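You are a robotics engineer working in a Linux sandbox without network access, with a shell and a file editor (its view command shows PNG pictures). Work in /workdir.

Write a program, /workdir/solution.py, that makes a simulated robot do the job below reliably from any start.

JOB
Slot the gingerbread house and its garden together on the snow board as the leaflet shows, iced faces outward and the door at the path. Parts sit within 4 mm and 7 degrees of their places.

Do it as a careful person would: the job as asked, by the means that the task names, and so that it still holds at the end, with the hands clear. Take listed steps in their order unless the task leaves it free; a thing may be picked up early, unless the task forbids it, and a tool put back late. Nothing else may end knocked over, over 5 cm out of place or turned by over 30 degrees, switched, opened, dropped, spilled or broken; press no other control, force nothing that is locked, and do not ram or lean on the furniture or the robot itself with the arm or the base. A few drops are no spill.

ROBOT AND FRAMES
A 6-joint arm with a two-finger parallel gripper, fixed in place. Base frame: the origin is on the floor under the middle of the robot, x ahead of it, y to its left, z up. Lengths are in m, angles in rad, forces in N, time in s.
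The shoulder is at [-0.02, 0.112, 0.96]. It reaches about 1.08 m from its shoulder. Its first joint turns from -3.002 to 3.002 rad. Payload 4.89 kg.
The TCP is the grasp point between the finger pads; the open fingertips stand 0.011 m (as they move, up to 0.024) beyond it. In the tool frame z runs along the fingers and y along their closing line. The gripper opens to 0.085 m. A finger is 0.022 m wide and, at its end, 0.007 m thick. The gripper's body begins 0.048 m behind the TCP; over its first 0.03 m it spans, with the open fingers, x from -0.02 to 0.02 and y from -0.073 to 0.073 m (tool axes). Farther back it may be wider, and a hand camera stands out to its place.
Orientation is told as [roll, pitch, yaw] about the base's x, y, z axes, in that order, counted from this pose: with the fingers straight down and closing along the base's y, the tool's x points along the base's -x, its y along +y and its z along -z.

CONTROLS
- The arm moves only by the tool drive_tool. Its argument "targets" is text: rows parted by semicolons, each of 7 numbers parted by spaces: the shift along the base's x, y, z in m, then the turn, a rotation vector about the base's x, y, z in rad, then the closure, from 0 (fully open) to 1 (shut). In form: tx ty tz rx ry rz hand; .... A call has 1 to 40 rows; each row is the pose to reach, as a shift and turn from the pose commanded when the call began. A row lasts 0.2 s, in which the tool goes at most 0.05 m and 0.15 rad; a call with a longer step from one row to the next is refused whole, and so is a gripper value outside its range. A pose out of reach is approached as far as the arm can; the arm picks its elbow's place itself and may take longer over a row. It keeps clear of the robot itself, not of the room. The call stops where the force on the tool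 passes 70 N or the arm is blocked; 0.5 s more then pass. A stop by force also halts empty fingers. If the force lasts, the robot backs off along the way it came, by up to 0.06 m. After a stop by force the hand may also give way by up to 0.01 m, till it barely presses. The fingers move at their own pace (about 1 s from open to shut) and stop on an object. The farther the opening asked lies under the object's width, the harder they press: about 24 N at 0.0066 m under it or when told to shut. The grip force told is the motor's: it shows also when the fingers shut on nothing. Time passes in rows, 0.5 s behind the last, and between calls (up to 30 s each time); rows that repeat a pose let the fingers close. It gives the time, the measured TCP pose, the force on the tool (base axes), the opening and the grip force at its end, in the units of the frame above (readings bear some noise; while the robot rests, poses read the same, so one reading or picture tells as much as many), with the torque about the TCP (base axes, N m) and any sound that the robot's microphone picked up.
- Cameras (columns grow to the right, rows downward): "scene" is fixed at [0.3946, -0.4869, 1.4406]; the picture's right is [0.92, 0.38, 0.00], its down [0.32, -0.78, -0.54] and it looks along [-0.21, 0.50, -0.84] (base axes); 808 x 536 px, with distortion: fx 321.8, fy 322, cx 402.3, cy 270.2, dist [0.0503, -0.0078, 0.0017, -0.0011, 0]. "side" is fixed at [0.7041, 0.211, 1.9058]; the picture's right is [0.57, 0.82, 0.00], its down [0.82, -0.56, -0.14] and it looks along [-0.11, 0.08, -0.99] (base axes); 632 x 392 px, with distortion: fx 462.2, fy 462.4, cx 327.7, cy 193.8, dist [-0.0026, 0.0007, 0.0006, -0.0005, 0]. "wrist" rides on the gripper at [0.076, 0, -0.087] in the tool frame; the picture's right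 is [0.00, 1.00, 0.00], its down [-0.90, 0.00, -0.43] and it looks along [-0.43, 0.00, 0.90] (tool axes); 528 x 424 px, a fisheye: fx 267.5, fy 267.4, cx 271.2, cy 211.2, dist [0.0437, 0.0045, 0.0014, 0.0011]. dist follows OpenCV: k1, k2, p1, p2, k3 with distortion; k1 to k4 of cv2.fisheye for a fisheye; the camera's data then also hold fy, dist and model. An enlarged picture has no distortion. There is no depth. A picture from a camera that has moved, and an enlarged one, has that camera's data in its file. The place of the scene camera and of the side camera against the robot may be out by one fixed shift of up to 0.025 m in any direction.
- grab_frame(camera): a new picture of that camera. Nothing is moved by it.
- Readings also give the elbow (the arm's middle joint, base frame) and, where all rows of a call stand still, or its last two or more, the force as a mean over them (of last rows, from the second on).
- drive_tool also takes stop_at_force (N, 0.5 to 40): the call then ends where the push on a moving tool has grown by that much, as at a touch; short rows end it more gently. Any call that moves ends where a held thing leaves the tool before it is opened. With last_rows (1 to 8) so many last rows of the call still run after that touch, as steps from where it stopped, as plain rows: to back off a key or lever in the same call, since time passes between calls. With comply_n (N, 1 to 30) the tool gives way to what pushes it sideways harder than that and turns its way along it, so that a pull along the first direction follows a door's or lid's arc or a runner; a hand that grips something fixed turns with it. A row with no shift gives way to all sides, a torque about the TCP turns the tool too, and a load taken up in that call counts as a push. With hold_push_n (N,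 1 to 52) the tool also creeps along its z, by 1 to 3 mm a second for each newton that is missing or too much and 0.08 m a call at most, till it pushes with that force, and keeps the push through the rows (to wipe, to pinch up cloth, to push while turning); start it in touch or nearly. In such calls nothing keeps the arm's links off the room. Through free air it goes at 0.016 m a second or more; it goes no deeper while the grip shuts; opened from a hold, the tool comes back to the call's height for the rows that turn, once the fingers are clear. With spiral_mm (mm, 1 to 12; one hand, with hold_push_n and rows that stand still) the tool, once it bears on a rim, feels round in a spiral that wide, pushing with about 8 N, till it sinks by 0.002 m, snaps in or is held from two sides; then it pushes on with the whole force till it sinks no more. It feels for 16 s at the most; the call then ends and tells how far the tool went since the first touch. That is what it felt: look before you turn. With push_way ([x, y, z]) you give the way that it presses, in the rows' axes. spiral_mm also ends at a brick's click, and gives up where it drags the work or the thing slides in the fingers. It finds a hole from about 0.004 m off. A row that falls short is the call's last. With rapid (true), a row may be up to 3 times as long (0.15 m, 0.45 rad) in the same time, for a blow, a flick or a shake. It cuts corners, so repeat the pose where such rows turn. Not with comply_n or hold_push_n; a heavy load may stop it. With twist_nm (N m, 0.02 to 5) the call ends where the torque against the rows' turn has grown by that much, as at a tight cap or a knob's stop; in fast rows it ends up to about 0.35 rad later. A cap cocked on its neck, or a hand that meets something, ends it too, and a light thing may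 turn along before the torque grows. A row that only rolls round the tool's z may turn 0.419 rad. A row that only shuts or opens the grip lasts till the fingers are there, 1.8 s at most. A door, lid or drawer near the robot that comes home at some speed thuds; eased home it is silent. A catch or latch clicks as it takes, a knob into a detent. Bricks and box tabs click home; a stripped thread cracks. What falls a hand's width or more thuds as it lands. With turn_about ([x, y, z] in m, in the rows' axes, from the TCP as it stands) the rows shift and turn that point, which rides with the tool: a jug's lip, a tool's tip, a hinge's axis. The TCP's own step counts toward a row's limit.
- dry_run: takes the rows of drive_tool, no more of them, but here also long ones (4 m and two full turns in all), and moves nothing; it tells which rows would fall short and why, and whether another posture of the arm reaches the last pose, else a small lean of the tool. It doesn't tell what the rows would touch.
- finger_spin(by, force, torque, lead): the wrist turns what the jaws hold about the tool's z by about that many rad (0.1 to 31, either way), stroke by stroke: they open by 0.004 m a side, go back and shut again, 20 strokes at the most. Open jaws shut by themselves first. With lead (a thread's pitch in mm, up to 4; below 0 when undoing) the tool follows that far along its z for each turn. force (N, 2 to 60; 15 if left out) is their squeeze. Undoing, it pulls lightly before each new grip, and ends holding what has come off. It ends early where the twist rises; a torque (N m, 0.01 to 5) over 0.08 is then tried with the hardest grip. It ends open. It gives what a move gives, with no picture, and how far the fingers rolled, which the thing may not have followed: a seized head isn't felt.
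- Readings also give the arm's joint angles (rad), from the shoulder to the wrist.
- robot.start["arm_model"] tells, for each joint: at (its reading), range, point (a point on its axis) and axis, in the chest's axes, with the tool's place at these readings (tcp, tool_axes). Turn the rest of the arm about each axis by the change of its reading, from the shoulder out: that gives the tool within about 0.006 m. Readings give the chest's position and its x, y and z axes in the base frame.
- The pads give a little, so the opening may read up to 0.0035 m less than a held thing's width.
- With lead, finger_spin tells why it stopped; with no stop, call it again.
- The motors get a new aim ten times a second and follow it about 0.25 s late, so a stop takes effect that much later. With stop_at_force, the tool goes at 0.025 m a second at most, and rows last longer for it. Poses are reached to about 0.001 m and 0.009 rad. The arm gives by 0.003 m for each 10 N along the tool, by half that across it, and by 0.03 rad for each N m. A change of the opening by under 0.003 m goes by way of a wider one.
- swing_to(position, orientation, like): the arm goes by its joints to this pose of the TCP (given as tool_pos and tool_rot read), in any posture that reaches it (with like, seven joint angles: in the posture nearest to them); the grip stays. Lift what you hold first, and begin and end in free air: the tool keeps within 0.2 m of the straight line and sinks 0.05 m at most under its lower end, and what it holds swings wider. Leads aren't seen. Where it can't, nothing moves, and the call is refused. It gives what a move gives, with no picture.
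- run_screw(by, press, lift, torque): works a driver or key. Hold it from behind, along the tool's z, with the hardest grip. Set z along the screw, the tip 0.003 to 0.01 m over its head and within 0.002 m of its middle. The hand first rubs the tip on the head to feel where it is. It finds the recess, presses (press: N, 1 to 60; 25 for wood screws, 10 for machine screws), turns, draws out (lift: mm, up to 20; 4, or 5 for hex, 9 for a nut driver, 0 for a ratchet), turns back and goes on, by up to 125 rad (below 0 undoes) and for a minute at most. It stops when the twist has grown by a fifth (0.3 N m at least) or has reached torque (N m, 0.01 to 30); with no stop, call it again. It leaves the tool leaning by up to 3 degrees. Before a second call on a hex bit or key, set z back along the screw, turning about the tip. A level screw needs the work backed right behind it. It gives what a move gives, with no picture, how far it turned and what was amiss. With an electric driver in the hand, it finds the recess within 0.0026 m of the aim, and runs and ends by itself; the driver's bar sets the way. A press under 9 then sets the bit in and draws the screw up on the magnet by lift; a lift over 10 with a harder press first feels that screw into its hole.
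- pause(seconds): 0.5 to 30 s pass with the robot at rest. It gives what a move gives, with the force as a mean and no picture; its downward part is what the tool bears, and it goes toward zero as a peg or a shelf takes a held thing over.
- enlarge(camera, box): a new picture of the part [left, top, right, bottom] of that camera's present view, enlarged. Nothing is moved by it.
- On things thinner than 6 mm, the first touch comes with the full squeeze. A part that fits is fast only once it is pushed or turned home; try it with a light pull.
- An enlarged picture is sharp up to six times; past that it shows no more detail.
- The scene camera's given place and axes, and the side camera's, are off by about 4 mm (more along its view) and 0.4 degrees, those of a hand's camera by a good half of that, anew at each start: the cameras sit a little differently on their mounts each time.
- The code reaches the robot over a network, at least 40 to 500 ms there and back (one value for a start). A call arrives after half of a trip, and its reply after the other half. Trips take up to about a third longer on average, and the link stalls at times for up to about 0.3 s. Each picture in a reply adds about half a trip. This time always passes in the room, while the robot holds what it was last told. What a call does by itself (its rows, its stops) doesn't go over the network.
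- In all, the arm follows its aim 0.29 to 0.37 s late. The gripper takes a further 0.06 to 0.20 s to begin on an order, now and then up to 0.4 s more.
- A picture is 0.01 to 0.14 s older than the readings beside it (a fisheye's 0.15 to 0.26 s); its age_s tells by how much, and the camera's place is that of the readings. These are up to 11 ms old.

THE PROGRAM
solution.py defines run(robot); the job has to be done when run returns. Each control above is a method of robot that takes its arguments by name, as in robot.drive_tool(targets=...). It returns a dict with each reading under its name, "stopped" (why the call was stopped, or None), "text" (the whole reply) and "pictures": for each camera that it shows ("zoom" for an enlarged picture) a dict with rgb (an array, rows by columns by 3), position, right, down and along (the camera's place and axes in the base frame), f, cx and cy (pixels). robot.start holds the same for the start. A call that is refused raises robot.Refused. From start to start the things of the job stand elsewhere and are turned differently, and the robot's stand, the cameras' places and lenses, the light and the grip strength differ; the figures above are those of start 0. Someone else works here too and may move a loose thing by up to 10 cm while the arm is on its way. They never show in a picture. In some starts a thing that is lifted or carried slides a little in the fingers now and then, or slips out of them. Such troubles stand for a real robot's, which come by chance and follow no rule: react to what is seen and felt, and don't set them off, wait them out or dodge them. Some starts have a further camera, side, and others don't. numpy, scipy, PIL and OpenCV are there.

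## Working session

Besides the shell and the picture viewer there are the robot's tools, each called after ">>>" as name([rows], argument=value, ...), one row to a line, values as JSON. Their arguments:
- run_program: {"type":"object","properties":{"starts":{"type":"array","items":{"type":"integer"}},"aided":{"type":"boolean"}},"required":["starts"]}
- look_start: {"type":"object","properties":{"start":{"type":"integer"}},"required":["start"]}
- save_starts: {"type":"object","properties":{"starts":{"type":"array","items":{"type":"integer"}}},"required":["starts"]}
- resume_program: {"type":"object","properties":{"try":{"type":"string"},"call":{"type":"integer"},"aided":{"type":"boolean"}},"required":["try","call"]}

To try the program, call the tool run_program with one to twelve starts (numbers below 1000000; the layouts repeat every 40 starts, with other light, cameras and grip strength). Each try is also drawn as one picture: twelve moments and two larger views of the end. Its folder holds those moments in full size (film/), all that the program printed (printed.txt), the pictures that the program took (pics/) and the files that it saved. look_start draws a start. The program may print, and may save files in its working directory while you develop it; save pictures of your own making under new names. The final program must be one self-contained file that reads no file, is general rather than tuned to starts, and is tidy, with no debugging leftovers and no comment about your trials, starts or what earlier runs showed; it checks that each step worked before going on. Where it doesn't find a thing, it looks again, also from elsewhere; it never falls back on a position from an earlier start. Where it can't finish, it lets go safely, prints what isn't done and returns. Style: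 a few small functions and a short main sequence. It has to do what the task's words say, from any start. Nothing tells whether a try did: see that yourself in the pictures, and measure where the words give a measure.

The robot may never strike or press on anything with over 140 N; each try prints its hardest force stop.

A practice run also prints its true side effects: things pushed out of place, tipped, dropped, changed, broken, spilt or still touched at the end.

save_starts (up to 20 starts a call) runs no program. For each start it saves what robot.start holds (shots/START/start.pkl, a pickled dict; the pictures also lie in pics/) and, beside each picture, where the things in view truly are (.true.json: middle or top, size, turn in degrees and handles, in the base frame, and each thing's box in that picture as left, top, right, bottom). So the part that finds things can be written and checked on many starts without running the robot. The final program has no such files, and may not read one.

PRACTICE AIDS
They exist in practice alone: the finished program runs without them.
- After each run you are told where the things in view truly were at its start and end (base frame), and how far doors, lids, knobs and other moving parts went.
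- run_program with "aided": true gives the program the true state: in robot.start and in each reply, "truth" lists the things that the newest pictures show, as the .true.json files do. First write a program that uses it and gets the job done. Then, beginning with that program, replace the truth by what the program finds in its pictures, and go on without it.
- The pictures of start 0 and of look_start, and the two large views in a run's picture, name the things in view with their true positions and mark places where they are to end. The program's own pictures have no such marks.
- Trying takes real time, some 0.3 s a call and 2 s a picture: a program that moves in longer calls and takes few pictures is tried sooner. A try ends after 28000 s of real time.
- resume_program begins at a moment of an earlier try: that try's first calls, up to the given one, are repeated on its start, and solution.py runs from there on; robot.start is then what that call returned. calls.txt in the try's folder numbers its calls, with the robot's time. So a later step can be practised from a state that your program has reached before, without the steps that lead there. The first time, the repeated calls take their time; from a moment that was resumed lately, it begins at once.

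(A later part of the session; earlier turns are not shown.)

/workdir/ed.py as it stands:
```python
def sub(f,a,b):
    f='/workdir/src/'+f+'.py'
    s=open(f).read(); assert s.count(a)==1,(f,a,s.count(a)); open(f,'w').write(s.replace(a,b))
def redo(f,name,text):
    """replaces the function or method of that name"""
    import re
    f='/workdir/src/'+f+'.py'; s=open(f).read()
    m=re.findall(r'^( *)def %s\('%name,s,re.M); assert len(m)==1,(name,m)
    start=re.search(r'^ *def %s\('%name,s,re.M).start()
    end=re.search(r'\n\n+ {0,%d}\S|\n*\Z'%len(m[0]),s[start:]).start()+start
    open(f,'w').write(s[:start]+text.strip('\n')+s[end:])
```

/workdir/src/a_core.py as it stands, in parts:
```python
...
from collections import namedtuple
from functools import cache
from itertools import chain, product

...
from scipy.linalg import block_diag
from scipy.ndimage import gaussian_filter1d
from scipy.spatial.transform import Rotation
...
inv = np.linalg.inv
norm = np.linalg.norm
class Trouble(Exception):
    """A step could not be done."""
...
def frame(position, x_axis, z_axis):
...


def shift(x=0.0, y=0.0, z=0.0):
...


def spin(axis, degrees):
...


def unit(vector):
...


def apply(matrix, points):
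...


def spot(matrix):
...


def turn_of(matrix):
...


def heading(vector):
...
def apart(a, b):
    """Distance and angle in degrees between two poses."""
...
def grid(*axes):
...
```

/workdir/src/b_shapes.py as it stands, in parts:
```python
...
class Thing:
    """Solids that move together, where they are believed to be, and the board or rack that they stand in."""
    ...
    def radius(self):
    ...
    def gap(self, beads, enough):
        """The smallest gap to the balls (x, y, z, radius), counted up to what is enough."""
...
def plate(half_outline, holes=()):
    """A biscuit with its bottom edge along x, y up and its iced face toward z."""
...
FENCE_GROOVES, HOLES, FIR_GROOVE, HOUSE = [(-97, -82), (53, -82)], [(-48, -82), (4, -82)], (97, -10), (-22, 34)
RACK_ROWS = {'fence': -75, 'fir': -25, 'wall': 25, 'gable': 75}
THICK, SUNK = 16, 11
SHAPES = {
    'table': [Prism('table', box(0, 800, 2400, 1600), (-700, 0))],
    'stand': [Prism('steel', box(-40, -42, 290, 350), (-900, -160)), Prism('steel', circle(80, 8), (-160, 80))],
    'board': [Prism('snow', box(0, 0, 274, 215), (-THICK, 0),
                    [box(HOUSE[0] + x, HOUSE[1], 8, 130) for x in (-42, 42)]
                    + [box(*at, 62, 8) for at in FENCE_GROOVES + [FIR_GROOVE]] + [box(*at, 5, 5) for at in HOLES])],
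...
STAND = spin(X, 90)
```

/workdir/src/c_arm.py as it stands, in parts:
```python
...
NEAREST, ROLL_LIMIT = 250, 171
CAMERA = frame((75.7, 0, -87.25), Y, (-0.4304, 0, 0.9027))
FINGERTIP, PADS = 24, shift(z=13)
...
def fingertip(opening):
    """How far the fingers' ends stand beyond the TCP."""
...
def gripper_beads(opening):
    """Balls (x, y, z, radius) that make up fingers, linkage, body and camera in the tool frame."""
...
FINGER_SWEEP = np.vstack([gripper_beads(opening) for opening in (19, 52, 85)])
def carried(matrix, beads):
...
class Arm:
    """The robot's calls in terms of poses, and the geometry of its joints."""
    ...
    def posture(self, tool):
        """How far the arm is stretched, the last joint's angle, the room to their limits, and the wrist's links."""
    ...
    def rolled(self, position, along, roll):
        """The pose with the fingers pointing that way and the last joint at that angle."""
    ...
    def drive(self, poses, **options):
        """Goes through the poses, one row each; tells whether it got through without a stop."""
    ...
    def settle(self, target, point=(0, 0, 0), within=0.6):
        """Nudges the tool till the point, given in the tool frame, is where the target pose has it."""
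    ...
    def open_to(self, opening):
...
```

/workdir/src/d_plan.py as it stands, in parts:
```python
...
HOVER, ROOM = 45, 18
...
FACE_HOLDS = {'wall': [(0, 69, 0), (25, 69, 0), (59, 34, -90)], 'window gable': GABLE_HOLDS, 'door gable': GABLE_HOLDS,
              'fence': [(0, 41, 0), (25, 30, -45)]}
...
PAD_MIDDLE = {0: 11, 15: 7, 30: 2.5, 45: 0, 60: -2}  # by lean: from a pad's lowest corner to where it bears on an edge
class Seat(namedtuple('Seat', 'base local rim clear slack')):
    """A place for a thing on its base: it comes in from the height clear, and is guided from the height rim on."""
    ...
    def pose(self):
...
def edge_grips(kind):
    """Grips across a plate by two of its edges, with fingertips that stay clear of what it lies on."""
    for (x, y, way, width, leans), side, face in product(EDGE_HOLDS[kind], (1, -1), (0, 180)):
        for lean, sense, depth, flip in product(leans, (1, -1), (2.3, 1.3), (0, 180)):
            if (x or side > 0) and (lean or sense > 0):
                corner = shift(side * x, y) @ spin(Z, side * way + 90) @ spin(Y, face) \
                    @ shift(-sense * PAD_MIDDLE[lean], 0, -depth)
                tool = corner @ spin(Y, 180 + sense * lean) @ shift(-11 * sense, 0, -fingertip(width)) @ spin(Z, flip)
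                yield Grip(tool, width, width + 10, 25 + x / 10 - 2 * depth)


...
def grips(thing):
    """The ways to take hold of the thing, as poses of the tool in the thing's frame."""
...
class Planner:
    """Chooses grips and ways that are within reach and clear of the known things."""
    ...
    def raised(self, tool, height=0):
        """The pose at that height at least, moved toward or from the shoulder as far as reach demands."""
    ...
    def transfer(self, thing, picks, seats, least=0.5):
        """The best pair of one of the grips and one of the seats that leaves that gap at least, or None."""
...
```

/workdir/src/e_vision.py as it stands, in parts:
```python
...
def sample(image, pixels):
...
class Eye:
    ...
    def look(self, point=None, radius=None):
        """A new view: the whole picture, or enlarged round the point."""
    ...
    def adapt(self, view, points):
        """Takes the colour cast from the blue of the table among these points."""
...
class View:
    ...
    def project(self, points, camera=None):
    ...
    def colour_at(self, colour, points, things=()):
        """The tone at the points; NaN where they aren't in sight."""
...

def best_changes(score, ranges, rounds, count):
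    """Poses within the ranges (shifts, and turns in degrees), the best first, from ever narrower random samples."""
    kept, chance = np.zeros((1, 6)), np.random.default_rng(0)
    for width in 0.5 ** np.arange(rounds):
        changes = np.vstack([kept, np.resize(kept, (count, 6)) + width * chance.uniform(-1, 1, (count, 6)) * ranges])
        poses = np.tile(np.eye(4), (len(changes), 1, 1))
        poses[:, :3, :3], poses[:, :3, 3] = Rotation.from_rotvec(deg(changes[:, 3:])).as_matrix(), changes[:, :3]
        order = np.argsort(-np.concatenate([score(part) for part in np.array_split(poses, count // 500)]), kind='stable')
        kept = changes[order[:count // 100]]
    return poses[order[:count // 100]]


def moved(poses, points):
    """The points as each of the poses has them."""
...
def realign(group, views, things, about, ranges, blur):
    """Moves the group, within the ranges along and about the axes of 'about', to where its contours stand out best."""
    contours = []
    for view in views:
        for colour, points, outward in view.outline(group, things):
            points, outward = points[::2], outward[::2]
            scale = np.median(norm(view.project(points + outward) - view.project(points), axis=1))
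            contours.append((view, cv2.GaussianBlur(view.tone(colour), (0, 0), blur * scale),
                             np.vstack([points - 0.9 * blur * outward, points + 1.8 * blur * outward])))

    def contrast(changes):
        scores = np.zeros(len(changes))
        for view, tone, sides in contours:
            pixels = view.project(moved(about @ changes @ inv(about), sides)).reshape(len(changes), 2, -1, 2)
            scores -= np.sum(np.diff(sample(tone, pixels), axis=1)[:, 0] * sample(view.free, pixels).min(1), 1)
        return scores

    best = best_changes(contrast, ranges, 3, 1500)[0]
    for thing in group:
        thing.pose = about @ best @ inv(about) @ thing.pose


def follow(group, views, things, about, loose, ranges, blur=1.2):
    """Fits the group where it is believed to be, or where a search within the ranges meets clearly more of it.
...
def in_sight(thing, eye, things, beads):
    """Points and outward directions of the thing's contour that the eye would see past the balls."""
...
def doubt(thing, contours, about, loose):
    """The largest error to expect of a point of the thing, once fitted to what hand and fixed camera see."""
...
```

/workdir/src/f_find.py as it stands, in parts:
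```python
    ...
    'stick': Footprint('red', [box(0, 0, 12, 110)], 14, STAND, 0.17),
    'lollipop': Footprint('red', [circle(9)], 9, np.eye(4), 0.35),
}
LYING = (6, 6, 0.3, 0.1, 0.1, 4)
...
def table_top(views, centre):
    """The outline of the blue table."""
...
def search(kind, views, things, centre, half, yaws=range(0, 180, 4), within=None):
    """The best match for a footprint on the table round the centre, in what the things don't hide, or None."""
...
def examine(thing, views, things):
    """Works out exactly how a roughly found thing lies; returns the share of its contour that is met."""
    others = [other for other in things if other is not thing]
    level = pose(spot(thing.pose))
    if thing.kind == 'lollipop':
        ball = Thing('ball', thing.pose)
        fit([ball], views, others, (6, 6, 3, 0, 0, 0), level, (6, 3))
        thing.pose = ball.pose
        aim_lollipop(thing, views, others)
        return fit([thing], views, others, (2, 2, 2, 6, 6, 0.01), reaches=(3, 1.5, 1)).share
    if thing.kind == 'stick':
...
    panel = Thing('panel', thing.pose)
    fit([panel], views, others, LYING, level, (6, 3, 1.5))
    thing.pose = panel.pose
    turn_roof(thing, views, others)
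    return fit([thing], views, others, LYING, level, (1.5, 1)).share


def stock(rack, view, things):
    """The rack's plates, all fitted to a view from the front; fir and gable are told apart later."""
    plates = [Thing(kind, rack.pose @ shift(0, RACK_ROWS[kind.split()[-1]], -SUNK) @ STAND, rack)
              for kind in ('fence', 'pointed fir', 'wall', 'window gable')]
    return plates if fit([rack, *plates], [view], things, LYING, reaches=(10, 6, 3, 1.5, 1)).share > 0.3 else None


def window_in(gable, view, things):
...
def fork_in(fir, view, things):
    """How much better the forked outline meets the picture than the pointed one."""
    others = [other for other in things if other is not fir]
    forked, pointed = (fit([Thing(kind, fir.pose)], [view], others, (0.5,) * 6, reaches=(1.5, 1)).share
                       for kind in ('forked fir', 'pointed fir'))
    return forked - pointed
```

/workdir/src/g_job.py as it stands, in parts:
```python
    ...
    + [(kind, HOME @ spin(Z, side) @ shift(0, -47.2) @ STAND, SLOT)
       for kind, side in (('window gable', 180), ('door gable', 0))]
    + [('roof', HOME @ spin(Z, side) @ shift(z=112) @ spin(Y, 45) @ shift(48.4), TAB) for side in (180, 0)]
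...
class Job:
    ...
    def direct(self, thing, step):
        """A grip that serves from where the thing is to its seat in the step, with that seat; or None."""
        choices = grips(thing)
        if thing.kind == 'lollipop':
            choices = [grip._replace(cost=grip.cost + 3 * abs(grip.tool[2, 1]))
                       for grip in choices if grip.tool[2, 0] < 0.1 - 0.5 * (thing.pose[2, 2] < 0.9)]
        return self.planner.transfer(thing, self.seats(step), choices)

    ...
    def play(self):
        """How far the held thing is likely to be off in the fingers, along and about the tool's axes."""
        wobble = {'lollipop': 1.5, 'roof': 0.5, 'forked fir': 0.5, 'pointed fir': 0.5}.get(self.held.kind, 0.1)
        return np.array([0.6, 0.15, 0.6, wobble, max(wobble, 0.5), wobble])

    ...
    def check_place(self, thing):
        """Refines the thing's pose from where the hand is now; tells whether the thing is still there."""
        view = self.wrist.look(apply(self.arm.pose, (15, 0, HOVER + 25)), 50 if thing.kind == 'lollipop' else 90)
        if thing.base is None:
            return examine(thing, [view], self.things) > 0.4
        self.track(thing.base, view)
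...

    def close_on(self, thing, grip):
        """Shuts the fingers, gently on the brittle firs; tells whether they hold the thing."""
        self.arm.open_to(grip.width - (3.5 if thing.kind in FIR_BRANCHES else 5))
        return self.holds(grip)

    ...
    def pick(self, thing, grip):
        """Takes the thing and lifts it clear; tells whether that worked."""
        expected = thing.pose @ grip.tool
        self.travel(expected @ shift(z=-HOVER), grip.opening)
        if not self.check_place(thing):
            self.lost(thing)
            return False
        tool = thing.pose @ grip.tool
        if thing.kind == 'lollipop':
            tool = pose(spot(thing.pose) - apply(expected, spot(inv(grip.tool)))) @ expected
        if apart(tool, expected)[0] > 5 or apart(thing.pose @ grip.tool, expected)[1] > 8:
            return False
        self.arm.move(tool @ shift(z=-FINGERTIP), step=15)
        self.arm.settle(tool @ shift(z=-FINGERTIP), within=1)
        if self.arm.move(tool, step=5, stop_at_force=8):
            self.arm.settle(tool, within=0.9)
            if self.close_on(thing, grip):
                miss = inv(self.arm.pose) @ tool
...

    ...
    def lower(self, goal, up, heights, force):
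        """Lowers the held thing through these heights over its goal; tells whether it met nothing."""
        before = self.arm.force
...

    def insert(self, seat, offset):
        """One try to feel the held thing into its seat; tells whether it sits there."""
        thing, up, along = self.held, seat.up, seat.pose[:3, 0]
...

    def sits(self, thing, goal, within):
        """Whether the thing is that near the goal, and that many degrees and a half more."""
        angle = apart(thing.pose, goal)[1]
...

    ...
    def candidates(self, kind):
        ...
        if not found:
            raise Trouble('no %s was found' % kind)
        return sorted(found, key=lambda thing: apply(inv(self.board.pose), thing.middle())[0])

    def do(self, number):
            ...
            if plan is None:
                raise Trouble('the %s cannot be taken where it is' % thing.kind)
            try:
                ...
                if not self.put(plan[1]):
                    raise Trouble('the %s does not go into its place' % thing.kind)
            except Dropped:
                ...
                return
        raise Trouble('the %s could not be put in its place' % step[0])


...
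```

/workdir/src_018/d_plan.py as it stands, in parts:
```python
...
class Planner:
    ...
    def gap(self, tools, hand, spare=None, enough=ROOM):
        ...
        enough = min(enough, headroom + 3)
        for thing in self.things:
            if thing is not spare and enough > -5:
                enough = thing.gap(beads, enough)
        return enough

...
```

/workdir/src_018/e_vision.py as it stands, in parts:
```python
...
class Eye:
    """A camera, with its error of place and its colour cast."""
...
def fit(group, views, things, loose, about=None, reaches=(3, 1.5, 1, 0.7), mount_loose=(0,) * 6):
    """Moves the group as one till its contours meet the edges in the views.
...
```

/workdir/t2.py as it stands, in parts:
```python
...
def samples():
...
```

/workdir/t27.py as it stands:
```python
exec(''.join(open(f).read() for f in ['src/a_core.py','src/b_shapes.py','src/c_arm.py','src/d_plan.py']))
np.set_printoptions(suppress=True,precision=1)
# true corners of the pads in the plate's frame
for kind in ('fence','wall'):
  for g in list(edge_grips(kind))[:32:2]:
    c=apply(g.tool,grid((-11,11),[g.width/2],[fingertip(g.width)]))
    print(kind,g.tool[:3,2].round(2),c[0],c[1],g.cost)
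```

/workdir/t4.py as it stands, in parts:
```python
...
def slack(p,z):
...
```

```bash
cd /workdir && python - <<'E'
from ed import *
sub('d_plan',"@ shift(-sense * PAD_MIDDLE[lean], 0, -depth)","@ shift(sense * PAD_MIDDLE[lean], 0, -depth)")
sub('d_plan',"shift(-11 * sense, 0, -fingertip(width))","shift(11 * sense, 0, -fingertip(width))")
sub('f_find','''    panel = Thing('panel', thing.pose)
''','''    if thing.kind != 'roof':
        return fit([thing], views, others, LYING, level, (6, 3, 1.5, 1)).share
    panel = Thing('panel', thing.pose)
''')
sub('f_find',"    level = pose(spot(thing.pose))\n","    level = pose(thing.middle())\n")
sub('f_find','''        return fit([thing], views, others, (6, 6, 3, 0.1, 0.1, 4), level, (6, 3, 1.5, 1)).share
''','''        return fit([thing], views, others, (6, 6, 3, 0.1, 0.1, 4), level, (6, 3, 1.5, 1)).share
''')
open('src/f_find.py','a').write('''

def evidence(view, colour, gaps, things):
    """For each pixel: 1 where the colour shows, gaps in it closed; -1.5 where not; 0 where known things stand."""
    tone = view.tone(colour) + (view.tone('yellow') if colour == 'biscuit' else 0)
    size = int(gaps * view.picture['f'] / 300) | 1
    tone = cv2.morphologyEx(np.minimum(tone, 1), cv2.MORPH_CLOSE, cv2.getStructuringElement(cv2.MORPH_ELLIPSE, (size,) * 2))
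    free = view.free.copy()
    for thing in things:
        for solid in thing.solids if thing.kind not in ('board', 'rack') else []:
            corners = np.int32(np.clip(view.project(apply(thing.pose, solid.corners)), -9000, 9000))
            cv2.fillConvexPoly(free, cv2.convexHull(corners), 0)
    return (2.5 * tone - 1.5) * cv2.erode(free, np.ones((5, 5)))


def fallen_poses(thing, views, things, centre, half=200, grain=3):
    """Rough poses in which the thing fills the space round the centre that all views show in its colour."""
    colour, gaps = {'stick': ('red', 16), 'lollipop': ('red', 5)}.get(thing.kind, ('biscuit', 6))
    origin, shape = centre - (half, half, grain), np.array([2 * half, 2 * half, 150]) // grain
    cells = origin + grain * np.indices(shape).reshape(3, -1).T
    votes = np.mean([sample(evidence(view, colour, gaps, things), view.project(cells)) for view in views], 0)
    for other in things:
        votes[other.distance(cells, 0) < -1] = -1.5
    votes[cells[:, 2] < centre[2]] = -1.5
    votes = votes.reshape(shape)
    solid = thing.solids[0]
    body = grid(*[np.linspace(low + 2, high - 2, int((high - low) ** 0.55)) for low, high in zip(solid.low, solid.high)])
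    body = body[solid.distance(body) < -1] - (solid.low + solid.high) / 2
    heap = gaussian_filter(np.maximum(votes - 0.2, 0), thing.radius() / 3 / grain)
    middle = origin + grain * np.array(np.unravel_index(np.argmax(heap), shape))

    def filled(poses):
        index = np.clip(np.int32((moved(poses, body) + middle - origin) / grain + 0.5), 0, shape - 1)
        return votes[index[..., 0], index[..., 1], index[..., 2]].mean(1)

    ranges = np.repeat((0.6 * thing.radius(), 180), 3)
    return [pose(middle) @ best_change(filled, ranges, 7, 8000, seed) @ pose(-(solid.low + solid.high) / 2)
            for seed in range(3)]


def turned_over(thing, axis):
    """The thing's pose after half a turn about one of its axes through its middle."""
    middle = inv(thing.pose) @ pose(thing.middle()) @ pose(turn=turn_of(thing.pose))
    return thing.pose @ middle @ spin(axis, 180) @ inv(middle)


def examine_fallen(thing, views, things):
    """Works out exactly how a thing lies that may lie in any way; tells how well it then meets the views."""
    if thing.kind == 'lollipop':
        examine(thing, views, things)
        return fit([thing], views, things, (1, 1, 1, 3, 3, 0.01))
    loose = (4, 4, 4, 5, 5, 0.01 if thing.kind == 'stick' else 5)
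    match = fit([thing], views, things, loose, reaches=(8, 5, 3, 1.5, 1))
    if thing.kind == 'stick':
        thing.pose = frame(spot(thing.pose), np.cross(Z, thing.pose[:3, 2]), thing.pose[:3, 2])
    return match


def icing_on(plate, views, things):
    """Above 0 if the plate's icing is on the face where it is believed to be, below 0 if it is on the other."""
    solid, vote = plate.solids[0], 0
    face = grid(*[np.arange(low, high, 1.3) for low, high in zip(solid.low[:2], solid.high)], [0])
    face = face[solid.distance(face) < -3]
    for view in views:
        side = unit(spot(view.camera()) - plate.middle()) @ plate.pose[:3, 2]
        plain = view.colour_at('biscuit', apply(plate.pose, face + np.sign(side) * 4 * Z), things)
        vote += side * abs(side) * np.nansum(0.98 - plain)
    return vote
''')
sub('a_core',"import gaussian_filter1d","import gaussian_filter, gaussian_filter1d")
sub('e_vision','''def best_changes(score, ranges, rounds, count):
    """Poses within the ranges (shifts, and turns in degrees), the best first, from ever narrower random samples."""
    kept, chance = np.zeros((1, 6)), np.random.default_rng(0)''','''def best_change(score, ranges, rounds, count, seed=0):
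    """The pose within the ranges (shifts, and turns in degrees) that scores best among ever narrower samples."""
    kept, chance = np.zeros((1, 6)), np.random.default_rng(seed)''')
sub('e_vision',"    return poses[order[:count // 100]]","    return poses[order[0]]")
sub('e_vision',"best_changes(contrast, ranges, 3, 1500)[0]","best_change(contrast, ranges, 3, 1500)")
E
python t27.py | sed -n '1,9p;19,20p'
cat > src/g_scout.py <<'E'


# ---------------------------------------------------------------- getting about and keeping track

LOOSE_KINDS = {'roof': 2, 'stick': 1, 'lollipop': 2}


class Dropped(Exception):
    """The held thing has left the fingers."""


class Scout:
    """Moves the hand about among the things, and finds out where they are."""

    def __init__(self, robot):
        self.arm = Arm(robot)
        self.wrist, self.scene = Eye(self.arm, 'wrist'), Eye(self.arm, 'scene')
        self.planner = Planner(self.arm)
        self.things, self.table = self.planner.things, self.planner.table
        self.board = self.top = self.held = self.hold = self.grip = None
        self.scene_works = False

    def hand(self):
        """Balls that make up the hand and what it holds, in the tool frame."""
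        load = [carried(self.hold, self.held.beads())] if self.held else []
        return np.vstack([gripper_beads(self.arm.width), *load])

    def holds(self, grip):
        return self.arm.squeeze > 0.7 and -2.5 < self.arm.width - grip.width < 2.5

    def check_grip(self):
        if self.held and not self.holds(self.grip):
            raise Dropped

    def travel(self, target, opening=None):
        """Takes the tool, with what it holds, to the target by a free way; tells whether there was one.

        The fingers go in the narrower of their present and their new opening.
        """
        if opening and opening < self.arm.opening:
            self.arm.open_to(opening)
        way = self.planner.way(self.arm.aim, target, self.hand(), self.held)
        if way is None:
            return False
        arrived = self.arm.move(*way)
        self.check_grip()
        if not arrived:
            raise Trouble('the arm was stopped on its way')
        if opening and opening > self.arm.opening:
            self.arm.open_to(opening)
        return True

    def viewpoint(self, point, distance, yaw, lean):
        """A pose from which the hand camera looks at the point, turned and leaning about as asked."""
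        for turn in (0, 15, -15, 30, -30):
            tool = spin(Z, yaw + turn) @ spin(Y, 180 + lean)
            camera = tool @ CAMERA
            tool = self.planner.raised(pose(point - distance * camera[:3, 2] - spot(camera)) @ tool)
            if abs(self.arm.posture(tool).roll) < ROLL_LIMIT - 8:
                break
        return tool

    def see(self, point, distance, yaw=0, lean=0, radius=None):
        """A view of the point, from farther off where the hand has no room that near."""
        for further in (0, 50, 100, 150):
            tool = self.viewpoint(point, distance + further, yaw, lean)
            if self.planner.gap([tool], FINGER_SWEEP) >= ROOM and self.travel(tool, 85):
                break
        return self.wrist.look(point if radius else None, radius)

    def views_of(self, thing, facing):
        """Goes from one viewpoint to another that shows the thing anew, best along the axis; yields the views so far."""
        options = [self.viewpoint(thing.middle(), 230, yaw, lean) for yaw in range(0, 360, 45) for lean in (0, -20)]
        options = [tool for tool in options if self.planner.gap([tool], FINGER_SWEEP) >= ROOM]
        sights = np.reshape([unit(spot(tool @ CAMERA) - thing.middle()) for tool in options], (-1, 3))
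        values = (0.3 + abs(sights @ facing)) * [
            len(in_sight(thing, spot(tool @ CAMERA), self.things, carried(tool, gripper_beads(85)))[0])
            * (1 - apart(tool, self.arm.aim)[1] / 500) for tool in options]
        views = []
        for _ in range(min(3, len(options))):
            best = np.argmax(values)
            values *= 1 - sights @ sights[best]
            if self.travel(options[best], 85):
                views.append(self.wrist.look(thing.middle(), thing.radius() + 40))
                yield views

    def on_board(self, x, y, z=-THICK):
        return apply(self.board.pose, (x, y, z))

    def on_table(self, point):
        return np.array([point[0], point[1], self.planner.level])

    def others(self, thing):
        return [other for other in self.things if other is not thing]

    def find_board(self):
        for y in (250, 0, 500, -250):
            centre = self.on_table((700, y))
            self.wrist.adapt(self.see(centre, 480, lean=5), centre + grid(range(-200, 200, 10), range(-400, 400, 10), [0]))
            view = self.wrist.look()
            board = search('board', [view], [], centre, 450, range(-135, -44, 4))
            if board and fit([board], [view], [], (10, 10, 10, 0, 0, 4), reaches=(10, 5, 3)).share > 0.5:
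                self.board = board
                self.things.append(board)
                return view
        raise Trouble('the snow board was not found')

    def calibrate(self, views, reaches):
        """Finds the board's place and the hand camera's error from views of the board from several sides."""
        match = fit([self.board], views, [], (10, 10, 10, 0, 0, 4), reaches=reaches, mount_loose=(4,) * 3 + (0.4,) * 3)
        if match.share < 0.6:
            raise Trouble('the views of the snow board do not agree')
        self.table.pose[2, 3] = self.on_board(0, 0)[2]

    def calibrate_scene(self, views):
        """Finds the error of the fixed camera from where it shows board and racks; tells whether that worked."""
        seen = search('board', views, [], self.on_board(0, 0), 260, [heading(self.board.pose[:3, 0])])
        if seen is None:
            return False
        self.scene.mount = inv(views[0].told) @ pose(spot(self.board.pose) - spot(seen.pose)) @ views[0].told
        fixed = [thing for thing in self.things if thing.kind in ('board', 'rack') or thing.base]
        return [fit(group, views, self.things, (0,) * 6, reaches=reaches, mount_loose=(15,) * 3 + (0.4,) * 3)
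                for group, reaches in (([self.board], (8, 5, 3)), (fixed, (3, 1.5, 1, 0.7)))][-1].share > 0.4

    def survey(self):
        wide, fixed, racks = [self.find_board()], [], []
        yaw = heading(self.board.pose[:3, 0])
        close = [self.see(self.on_board(0, 0, 0), distance, yaw + turn, lean, 150)
                 for turn, lean, distance in ((0, 0, 270), (120, -25, 270), (180, 0, 270), (90, 25, 300))]
        wide.append(self.see(self.on_board(0, 130), 350, yaw + 90, 10))
        self.calibrate(close, (8, 5, 3, 1.5, 1))
        self.scene.adapt(self.scene.whole, self.on_board(0, 0) + grid(range(-120, 300, 6), range(-400, 400, 6), [0]))
        for side in (1, -1):
            wide.append(self.see(self.on_board(side * 420, 40), 400, yaw + 90, 10))
            fixed += [self.scene.look(self.on_board(x, 0), 170) for x in (0, -side * 230)]
            rack = search('rack', wide, self.things, self.on_board(side * 260, 0), 220, yaw + np.arange(-32, 33, 4))
            if rack is None:
                raise Trouble('a rack was not found')
            wide.append(self.see(spot(rack.pose), 300, yaw + 90))
            racks.append((rack, self.wrist.look(apply(rack.pose, (0, 20, 20)), 130)))
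        self.calibrate(close + wide, (2, 1, 0.7))
        self.take_stock(racks)
        self.find_table(wide)
        leaflet = search('leaflet', wide, self.things, self.on_board(0, 260), 330, yaw + np.arange(-24, 25, 3))
        self.things += [leaflet] if leaflet else []
        self.find_loose(wide, self.on_board(0, 0), 660)
        self.scene_works = bool(self.calibrate_scene(fixed))

    def take_stock(self, racks):
        """Adds the racks with their plates, and tells the gables apart and the fir halves."""
        firs, gables = [], []
        for rack, view in racks:
            rack.pose[2, 3] = self.board.pose[2, 3]
            plates = stock(rack, view, self.things)
            if plates is None:
                raise Trouble('the plates in a rack were not recognised')
            self.things += [rack, *plates]
            firs.append((fork_in(plates[1], view, self.things), plates[1]))
            gables.append((-window_in(plates[3], view, self.things), plates[3]))
        for kind, pair in (('forked fir', firs), ('door gable', gables)):
            thing = max(pair, key=lambda entry: entry[0])[1]
            thing.kind, thing.solids = kind, SHAPES[kind]

    def find_table(self, views):
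        """Finds the table's outline roughly and its near edge exactly."""
        self.top = table_top(views, self.on_board(0, 0))
        self.table.pose = self.board.pose @ shift(0, apply(inv(self.board.pose), self.top.corners)[:, 1].min(), -THICK)
        fit([self.table], views, self.things, (0, 8, 0, 0, 0, 1), reaches=(12, 6, 3, 1.5))

    def find_loose(self, views, centre, half):
        """Adds those of the roofs, the stick and the lollipops that are still missing and show in the views."""
        for kind, count in LOOSE_KINDS.items():
            for _ in range(count - sum(thing.kind == kind for thing in self.things)):
                thing = search(kind, views, self.things, centre, half, within=self.top)
                if thing and examine(thing, views, self.things) > 0.15:
                    self.things.append(thing)
                    if kind == 'stick' and not any(other.kind == 'rest' for other in self.things):
                        self.things.append(Thing('rest', frame(self.on_table(spot(thing.pose)), thing.pose[:3, 2], Z)))

    def stations(self, near):
        """Points on the table that cover it, the nearest first."""
        points = [self.on_board(x, y) for x in range(-420, 421, 210) for y in (-80, 160)]
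        return sorted(points, key=lambda point: norm(point - near))

    def look_for(self, kind):
        """Looks over the whole table till all loose things of that kind are known."""
        for turn, centre in product((0, 70), self.stations(self.on_board(420, 0))):
            if sum(thing.kind == kind for thing in self.things) < LOOSE_KINDS.get(kind, 0):
                self.find_loose([self.see(centre, 340, heading(centre) + turn, 10)], centre, 300)

    def relocate(self, thing, guesses=()):
        """Finds a thing that fell or was moved: round its last place, at the guessed poses, then all over the table."""
        last, others = thing.pose, self.others(thing)
        for centre in [self.on_table(thing.middle()), *self.stations(thing.middle())]:
            views = [self.see(centre, 340, heading(centre) + turn, -8, 210) for turn in (-135, -45, 45, 135)]
            rough = [Thing(thing.kind, where) for where in fallen_poses(thing, views, others, centre)]
            rivals = [Thing(thing.kind, where) for where in [last, *guesses, *[found.pose for found in rough]]]
            if thing.kind not in ('stick', 'lollipop'):
                rivals += [Thing(thing.kind, turned_over(found, axis)) for found in rough
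                           for axis in ((X, Y, Z) if thing.kind == 'roof' else [Z])]
            matches = [examine_fallen(rival, views, others) for rival in rivals]
            match, rival = max(zip(matches, rivals), key=lambda pair: pair[0].hits * pair[0].share)
            if match.share > 0.25:
                thing.pose, thing.base, thing.lift = rival.pose, None, 26 * Z
                if self.confirm(thing):
                    return
        raise Trouble('the %s was not found again' % thing.kind)

    def confirm(self, thing):
        """Looks closely at a thing that was found again; tells whether it is there."""
        *_, views = [], *self.views_of(thing, thing.pose[:3, 2] if thing.kind not in ('stick', 'lollipop') else Z)
        if not views or examine_fallen(thing, views, self.others(thing)).share < 0.45:
            return False
        if thing.kind in FACE_HOLDS and icing_on(thing, views, self.others(thing)) < 0:
            thing.pose = turned_over(thing, Y)
        return True

    def carry_along(self, base, before):
        """Moves what stands in the base as the base has moved."""
        for thing in self.things:
            if thing.base is base:
                thing.pose = base.pose @ inv(before) @ thing.pose

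    def track(self, base, view):
        """Keeps up with small shifts of the board or a rack."""
        before = base.pose
        fit([base], [view], self.things, (0.5, 0.5, 0, 0, 0, 0.2))
        self.carry_along(base, before)

    def check_base(self, base):
        """Looks whether the board or a rack has been moved, and follows it."""
        before, yaw = base.pose, heading(base.pose[:3, 0])
        views = [self.see(spot(before), 380, yaw + turn, 10) for turn in (45, 135)]
        group = [base] + [thing for thing in self.things if thing.base is base]
        follow(group, views, self.things, before, (1, 1, 0, 0, 0, 0.5), (110, 110, 0, 0, 0, 25), 5)
E
cat > src/h_job.py <<'E'


# ---------------------------------------------------------------- the job

HOME = shift(*HOUSE)
GROOVE, SLOT, TAB = (11, 11, (1.2, 0.7)), (32, 66, (1.5, 1.5)), (11.5, 11.5, (1.5, 1.2))
HOLE, LAID = (11, 11, (1.5, 1.5)), (0, 4, (1, 1))
STEPS = (
    [('wall', HOME @ spin(Z, side) @ shift(0, -42, -SUNK) @ STAND, GROOVE) for side in (-90, 90)]
    + [(kind, HOME @ spin(Z, side) @ shift(0, -47.2) @ STAND, SLOT)
       for kind, side in (('window gable', 180), ('door gable', 0))]
    + [('roof', HOME @ spin(Z, side) @ shift(z=112) @ spin(Y, 45) @ shift(48.4), TAB) for side in (180, 0)]
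    + [('stick', HOME @ shift(z=118.8) @ STAND, LAID),
       ('forked fir', shift(*FIR_GROOVE, -SUNK) @ STAND, GROOVE),
       ('pointed fir', shift(*FIR_GROOVE) @ spin(Z, 90) @ STAND, SLOT)]
    + [('lollipop', shift(*at, 46 - SUNK), HOLE) for at in HOLES]
    + [('fence', shift(*at, -SUNK) @ STAND, GROOVE) for at in FENCE_GROOVES])
TURNABLE = {'stick': [spin(Y, 180)], 'forked fir': [spin(Y, 180)], 'pointed fir': [spin(Y, 180)],
            'lollipop': [spin(Z, angle) for angle in range(15, 360, 15)]}
INTO_CORNER = shift(0.7, 0.7) @ spin(unit((-1, 1, 0)), 2)  # resting there, a lollipop stays nearly upright
OVERHANG_FROM = {'wall': 49, 'window gable': 72, 'door gable': 72}
TRIES = [(0, 0), (0, 0), (0, 1), (0, -1), (1, 0), (-1, 0), (0, 0), (1, 1), (-1, -1), (-1, 1), (1, -1), (0, 2), (0, -2)]


def off_by(thing, goal):
    """Distance of the thing's middle and angle in degrees from the goal."""
    middle, angle = apply(inv(thing.pose), thing.middle()), apart(thing.pose, goal)[1]
    if thing.kind in ('lollipop', 'stick'):
        middle, angle = -18.5 * Z * (thing.kind == 'lollipop'), np.degrees(np.arccos(min(thing.pose[:3, 2] @ goal[:3, 2], 1)))
    return norm(apply(thing.pose, middle) - apply(goal, middle)), angle


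def sits(thing, goal, within):
    """Whether the thing is that near the goal, and that many degrees and a half more."""
    return np.less(off_by(thing, goal), (within, 1.5 * within)).all()


class Job(Scout):
    """Takes the things to their seats."""

    def __init__(self, robot):
        super().__init__(robot)
        self.done = {}

    def seats(self, step):
        kind, goal, joint = step
        return [Seat(self.board, goal @ turn, *joint) for turn in [np.eye(4)] + TURNABLE.get(kind, [])]

    def parking(self, thing):
        """Free places where the thing can be put down to be taken anew: in a rack, over the table's edge or on it."""
        if thing.kind in LOOSE_KINDS:
            resting = {'roof': np.eye(4), 'stick': shift(z=6) @ STAND, 'lollipop': shift(z=9) @ spin(Y, 81)}[thing.kind]
            spots = sorted(grid(range(-480, 481, 40), range(42, 400, 40)), key=norm)
            seats = [Seat(self.table, shift(*at) @ spin(Z, yaw) @ resting, *LAID) for at in spots
                     if self.top.distance(apply(self.table.pose, [(*at, 0)]))[0] < -35
                     for yaw in (-90, 90, 0, 180, -45, -135)]
        else:
            row = shift(0, RACK_ROWS[thing.kind.split()[-1]], -SUNK) @ STAND
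            seats = [Seat(rack, row @ spin(Y, turn), *GROOVE)
                     for rack in self.things if rack.kind == 'rack' for turn in (0, 180)]
            seats += [Seat(self.table, shift(x, OVERHANG_FROM[thing.kind], 3.5) @ spin(axis, 180), *LAID)
                      for x in sorted(range(-500, 501, 25), key=abs) for axis in (X, Z) if thing.kind in OVERHANG_FROM]
        for seat in seats:
            beads = carried(seat.pose, thing.beads())
            if min(other.gap(beads, 10) for other in self.others(thing) if other is not seat.base) > 9:
                yield seat

    def direct(self, thing, step):
        """A grip that serves from where the thing is to its seat in the step, with that seat; or None."""
        choices = grips(thing)
        if thing.kind == 'lollipop':
            choices = [grip._replace(cost=grip.cost + 3 * abs(grip.tool[2, 1]))
                       for grip in choices if grip.tool[2, 0] < 0.1 - 0.5 * (thing.pose[2, 2] < 0.9)]
        return self.planner.transfer(thing, self.planner.picks(thing, choices), self.seats(step))

    def detour(self, thing, step):
        """A grip and a place for parking, if possible one from where the thing can go on to its seat; or None."""
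        picks, where, lift, fallback = self.planner.picks(thing, grips(thing)), thing.pose, thing.lift, None
        for seat in islice(self.parking(thing), 90 if picks else 0):
            plan = self.planner.transfer(thing, picks, [seat])
            thing.pose, thing.lift = seat.pose, seat.lift
            onward = plan and self.direct(thing, step)
            thing.pose, thing.lift = where, lift
            if onward:
                return plan
            fallback = fallback or plan
        return fallback

    def play(self):
        """How far the held thing is likely to be off in the fingers, along and about the tool's axes."""
        wobble = 1.5 if self.held.kind == 'lollipop' else 0.1 if self.grip.width < 15 else 0.5
        return np.array([0.6, 0.15, 0.6, wobble, max(wobble, 0.5), wobble])

    def showing_poses(self, seat):
        """Poses near the seat in which the cameras see how the held thing sits in the fingers, the best first."""
        hover = pose(seat.lift) @ seat.pose @ inv(self.hold)
        spots = [self.on_board(*at, 70) for at in ((0, -50), (90, 0), (-90, 0), (0, -170))]
        upright = self.arm.rolled(spot(hover), -Z, self.arm.posture(hover).roll)
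        tools = [pose(at) @ spin(Z, turn) @ pose(turn=turn_of(like))
                 for like, turns in ((hover, (0, 45, -45, 90, -90)), (upright, range(0, 360, 45)))
                 for turn in turns for at in [spot(hover) + 70 * Z] + spots]
        poorer = []
        for tool in [hover] + tools:
            thing = Thing(self.held.kind, tool @ self.hold)
            if tool is hover or self.planner.gap([tool], self.hand(), self.held) >= ROOM < self.arm.posture(tool).slack:
                eyes = [spot(tool @ CAMERA)] + [spot(self.scene.whole.camera())] * self.scene_works
                contours = [in_sight(thing, eye, self.others(self.held), self.arm.beads(tool)) for eye in eyes]
                poorer.append((doubt(thing, contours, tool @ PADS, 5 * self.play()), tool))
                if poorer[-1][0] < 0.55:
                    yield poorer.pop()[1]
        yield from (tool for _, tool in sorted(poorer, key=lambda option: option[0]))

    def check_place(self, thing):
        """Refines the thing's pose from where the hand is now; tells whether the thing is still there."""
        view = self.wrist.look(apply(self.arm.pose, (15, 0, HOVER + 25)), 50 if thing.kind == 'lollipop' else 90)
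        if thing.base is None:
            return examine(thing, [view], self.things) > 0.4
        self.track(thing.base, view)
        return fit([thing], [view], self.things, (0.5, 0.1, 0.5, 0.3, 0.1, 0.3)).share > 0.3

    def close_on(self, thing, grip):
        """Shuts the fingers, gently on the brittle firs; tells whether they hold the thing."""
        self.arm.open_to(grip.width - (3.5 if 'fir' in thing.kind else 5))
        return self.holds(grip)

    def pick(self, thing, grip):
        """Takes the thing and lifts it clear; tells whether that worked."""
        expected = thing.pose @ grip.tool
        if not self.travel(expected @ shift(z=-HOVER), grip.opening):
            raise Trouble('there is no free way to the %s' % thing.kind)
        believed = thing.pose
        if not self.check_place(thing):
            thing.pose = believed
            self.lost(thing)
            return False
        tool = thing.pose @ grip.tool
        if thing.kind == 'lollipop':
            tool = pose(spot(thing.pose) - spot(believed)) @ expected
        if apart(tool, expected)[0] > 5 or off_by(thing, believed)[1] > 8:
            return False
        self.arm.move(tool @ shift(z=-FINGERTIP), step=15)
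        self.arm.settle(tool @ shift(z=-FINGERTIP), within=1)
        if self.arm.move(tool, step=5, stop_at_force=8) or apart(self.arm.pose, tool)[0] < 2:
            self.arm.settle(tool, within=0.9)
            if self.close_on(thing, grip):
                miss = inv(self.arm.pose) @ tool
                self.hold = pose(spot(miss) * (1, 0, 1), turn_of(miss) * Y) @ inv(tool) @ thing.pose
                self.held, self.grip, thing.base = thing, grip, None
                self.arm.move(pose(thing.lift) @ tool, step=6)
                self.check_grip()
                return True
        self.arm.open_to(grip.opening)
        self.arm.move(tool @ shift(z=-HOVER), step=10)
        self.lost(thing)
        return False

    def lost(self, thing, guesses=()):
        """Finds the thing again: in its base if that was moved, else wherever it lies."""
        base = thing.base
        if base:
            self.check_base(base)
        self.things.remove(thing)
        try:
            self.relocate(thing, guesses)
        finally:
            self.things.append(thing)

    def check_hold(self, base, shown):
        """Measures how the thing sits in the fingers now, and where the base is; gives the share of it that is met.

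        Only in a showing pose is it searched for in all the ways in which it can have turned.
        """
        thing, loose = self.held, self.play()
        thing.pose = self.arm.pose @ self.hold
        views = [self.wrist.look(apply(self.arm.pose, (20, 0, 50)), 60 if thing.kind == 'lollipop' else 80)]
        views += [self.scene.look(thing.middle(), 100)] if self.scene_works else []
        tool = views[0].tool
        thing.pose = tool @ self.hold
        self.track(base, views[0])
        ranges = (6, 0, 14, 15 * loose[3], 25, 15 * loose[5]) if shown else (1, 0, 14, 0, 0, 0)
        share = follow([thing], views, self.things, tool @ PADS, loose if shown else np.minimum(loose, 0.4), ranges)
        self.hold = inv(tool) @ thing.pose
        return share

    def lower(self, goal, up, heights, force):
        """Lowers the held thing through these heights over its goal; tells whether it met nothing."""
        before = self.arm.force
        rows = [pose(up * height) @ goal @ inv(self.hold) for height in [*heights, heights[-1], heights[-1]]]
        through = self.arm.drive(rows, stop_at_force=2 * force)
        self.check_grip()
        return through and (self.arm.force - before) @ up < force

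    def insert(self, seat, offset):
        """One try to feel the held thing into its seat; tells whether it sits there."""
        thing, up, along = self.held, seat.up, seat.pose[:3, 0]
        force = 1.5 if 'fir' in thing.kind else 2.5
        goal = pose(offset[0] * seat.slack[0] * along + offset[1] * seat.slack[1] * np.cross(up, along)) @ seat.pose
        above = pose(up * (seat.clear + 3)) @ goal @ inv(self.hold)
        entered = self.arm.move(above, step=5, stop_at_force=6)
        self.check_grip()
        if entered:
            self.arm.settle(above, apply(self.hold, (0, 0, -46 * (thing.kind == 'lollipop'))), 0.4)
            heights = [*np.arange(seat.clear + 2, seat.clear - 3, -1), *np.arange(seat.clear - 3, seat.rim + 3, -4),
                       *np.arange(min(seat.rim + 3, seat.clear - 3), max(seat.rim - 4, 0), -1)]
            entered = not seat.rim or self.lower(goal, up, heights, force)
        if entered:
            if thing.kind == 'lollipop' and seat.rim:
                tip = seat.base.pose @ pose(apply(seat.local, (0, 0, -46)))
                goal = tip @ INTO_CORNER @ inv(tip) @ goal
            self.lower(goal, up, [*np.arange(seat.rim - 4, 3, -3), 3, 2, 1, 0.2], 2 * force)
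            self.check_hold(seat.base, False)
            if sits(thing, seat.pose, 3.2):
                return True
        self.arm.move(pose(seat.lift) @ goal @ inv(self.hold), step=8)
        self.check_grip()
        return False

    def let_go(self, seat):
        thing, self.held = self.held, None
        thing.pose, thing.lift = seat.pose, seat.lift
        thing.base = None if seat.base is self.table else seat.base
        self.arm.open_to(self.grip.opening)
        self.arm.move(self.arm.aim @ shift(z=-HOVER), step=12)

    def workable(self, seats):
        """The best of the seats for the held thing as it now sits in the fingers, or None."""
        self.held.pose = self.arm.aim @ self.hold
        plan = self.planner.transfer(self.held, [self.grip._replace(tool=inv(self.hold))], seats, -1)
        return plan and plan[1]

    def put(self, seat, spares=()):
        """Takes the held thing to the seat or an equal spare, feels it in and lets go; tells whether that worked."""
        for offset in TRIES:
            if not any(self.travel(tool) for tool in self.showing_poses(seat)):
                return False
            self.check_hold(seat.base, True)
            seat = self.workable([seat]) or self.workable(spares)
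            if seat is None:
                return False
            hover = pose(seat.lift) @ seat.pose @ inv(self.hold)
            if max(apart(self.arm.aim, hover)) > 15:
                if not self.travel(hover):
                    return False
                self.check_hold(seat.base, False)
            if self.insert(seat, offset):
                self.let_go(seat)
                return True
        return False

    def put_aside(self):
        """Parks the held thing; tells whether that worked."""
        seats = (seat for seat in self.parking(self.held) if self.workable([seat]))
        return any(self.put(seat) for seat in islice(seats, 2))

    def inspect(self, thing, step):
        """Tells whether the thing sits as the step wants it, as seen from two or three sides."""
        seat = min(self.seats(step), key=lambda seat: apart(seat.pose, thing.pose)[1])
        if not sits(thing, seat.pose, 10):
            return False
        about, loose, ranges = {
            'lollipop': (seat.pose @ shift(z=-40), (0.3, 0.3, 0.3, 4, 4, 0.01), (0, 0, 6, 10, 10, 0)),
            'stick': (seat.pose, (1, 1, 2, 1, 1, 0.01), (1, 1, 14, 0, 0, 0)),
        }.get(thing.kind, (seat.pose, (1, 1, 1, 2, 1, 1), (8, 8, 3, 6, 0, 12)))
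        thing.pose, thing.base, thing.lift, share = seat.pose, self.board, seat.lift, 0
        for views in self.views_of(thing, seat.pose[:3, 2]):
            if len(views) > 1:
                thing.pose = seat.pose
                share = follow([thing], views, self.things, about, loose, ranges)
                if share > 0.5 and sits(thing, seat.pose, 3.3):
                    return True
        if share < 0.4:
            thing.base = None
            self.lost(thing)
        return False

    def move(self, thing, step):
        """Takes the thing to its seat or, where no grip serves for that, to a place on the way."""
        plan, spares = self.direct(thing, step), self.seats(step)
        if plan is None:
            plan, spares = self.detour(thing, step), []
        if plan is None:
            raise Trouble('the %s cannot be taken where it is' % thing.kind)
        try:
            if self.pick(thing, plan[0]) and not self.put(plan[1], spares):
                if not self.put_aside():
                    raise Trouble('the %s does not go into its place' % thing.kind)
                self.check_base(self.board)
        except Dropped:
            self.held, thing.pose = None, self.arm.pose @ self.hold
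            self.arm.move(self.arm.aim @ shift(z=-HOVER), step=10)
            self.lost(thing, [plan[1].pose])

    def next_thing(self, kind):
        """The leftmost of the unplaced things of that kind."""
        self.look_for(kind)
        found = [thing for thing in self.things if thing.kind == kind and thing not in self.done.values()]
        if not found:
            raise Trouble('no %s was found' % kind)
        return min(found, key=lambda thing: apply(inv(self.board.pose), thing.middle())[0])

    def do(self, number):
        """Does the step, or does it again if its thing no longer sits."""
        step = STEPS[number]
        thing = self.done.pop(number, None) or self.next_thing(step[0])
        for _ in range(12):
            if self.inspect(thing, step):
                self.done[number] = thing
                return
            self.move(thing, step)
        raise Trouble('the %s could not be put in its place' % step[0])

    def give_up(self):
        """Sets down what is held, in a free place if it can, and takes the hand clear."""
        with suppress(Trouble, Dropped):
            if self.held:
                self.put_aside()
        if self.held:
            self.arm.move(shift(z=self.planner.level - self.arm.aim[2, 3]) @ self.arm.aim, step=5, stop_at_force=3)
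            self.arm.open_to(self.grip.opening)
        self.arm.move(self.arm.aim @ shift(z=-HOVER), step=10)


def run(robot):
    job = Job(robot)
    try:
        job.survey()
        for number in range(len(STEPS)):
            job.do(number)
        for number, (kind, _, _) in enumerate(STEPS):
            if kind in ('stick', 'pointed fir', 'lollipop'):
                job.do(number)
    except (Trouble, robot.Refused) as trouble:
        job.give_up()
        print('Stopped, because %s.' % trouble)
        print('Not done:', ', '.join(step[0] for number, step in enumerate(STEPS) if number not in job.done))
E
rm src/g_job.py
python - <<'E'
from ed import *
sub('a_core','import chain, product','import chain, islice, product')
sub('a_core','from functools import cache','from contextlib import suppress\nfrom functools import cache')
sub('g_scout','''        before, yaw = base.pose, heading(base.pose[:3, 0])
        views = [self.see(spot(before), 380, yaw + turn, 10) for turn in (45, 135)]
''','''        views = [self.see(spot(base.pose), 380, heading(base.pose[:3, 0]) + turn, 10) for turn in (45, 135)]
''')
sub('g_scout',"self.things, before, (1, 1, 0, 0, 0, 0.5)","self.things, base.pose, (1, 1, 0, 0, 0, 0.5)")
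sub('g_scout','''    def carry_along(self, base, before):
        """Moves what stands in the base as the base has moved."""
        for thing in self.things:
            if thing.base is base:
                thing.pose = base.pose @ inv(before) @ thing.pose

''','')
sub('g_scout','''        """Keeps up with small shifts of the board or a rack."""''','''        """Keeps up with small shifts of the board or a rack, and of what stands in it."""''')
sub('g_scout','''        self.carry_along(base, before)
''','''        for thing in self.things:
            if thing.base is base:
                thing.pose = base.pose @ inv(before) @ thing.pose
''')
E
```

```text
fence [ 0.  0. -1.] [-30.   37.   -2.3] [-30.   15.   -2.3] 20.4
fence [ 0.  0. -1.] [-30.   37.   -1.3] [-30.   15.   -1.3] 22.4
fence [-0.  -0.5 -0.9] [-30.   28.5  -2.3] [-30.    9.4   8.7] 20.4
fence [-0.  -0.5 -0.9] [-30.   28.5  -1.3] [-30.    9.4   9.7] 22.4
fence [ 0.   0.5 -0.9] [-30.   42.6   8.7] [-30.   23.5  -2.3] 20.4
fence [ 0.   0.5 -0.9] [-30.   42.6   9.7] [-30.   23.5  -1.3] 22.4
fence [-0.  -0.7 -0.7] [-30.   26.   -2.3] [-30.   10.4  13.3] 20.4
fence [-0.  -0.7 -0.7] [-30.   26.   -1.3] [-30.   10.4  14.3] 22.4
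fence [ 0.   0.7 -0.7] [-30.   41.6  13.3] [-30.   26.   -2.3] 20.4
wall [ 0.3 -0.  -1. ] [-7.   0.  -2.3] [14.3  0.   3.4] 20.4
wall [ 0.3 -0.  -1. ] [-7.   0.  -1.3] [14.3  0.   4.4] 22.4
```

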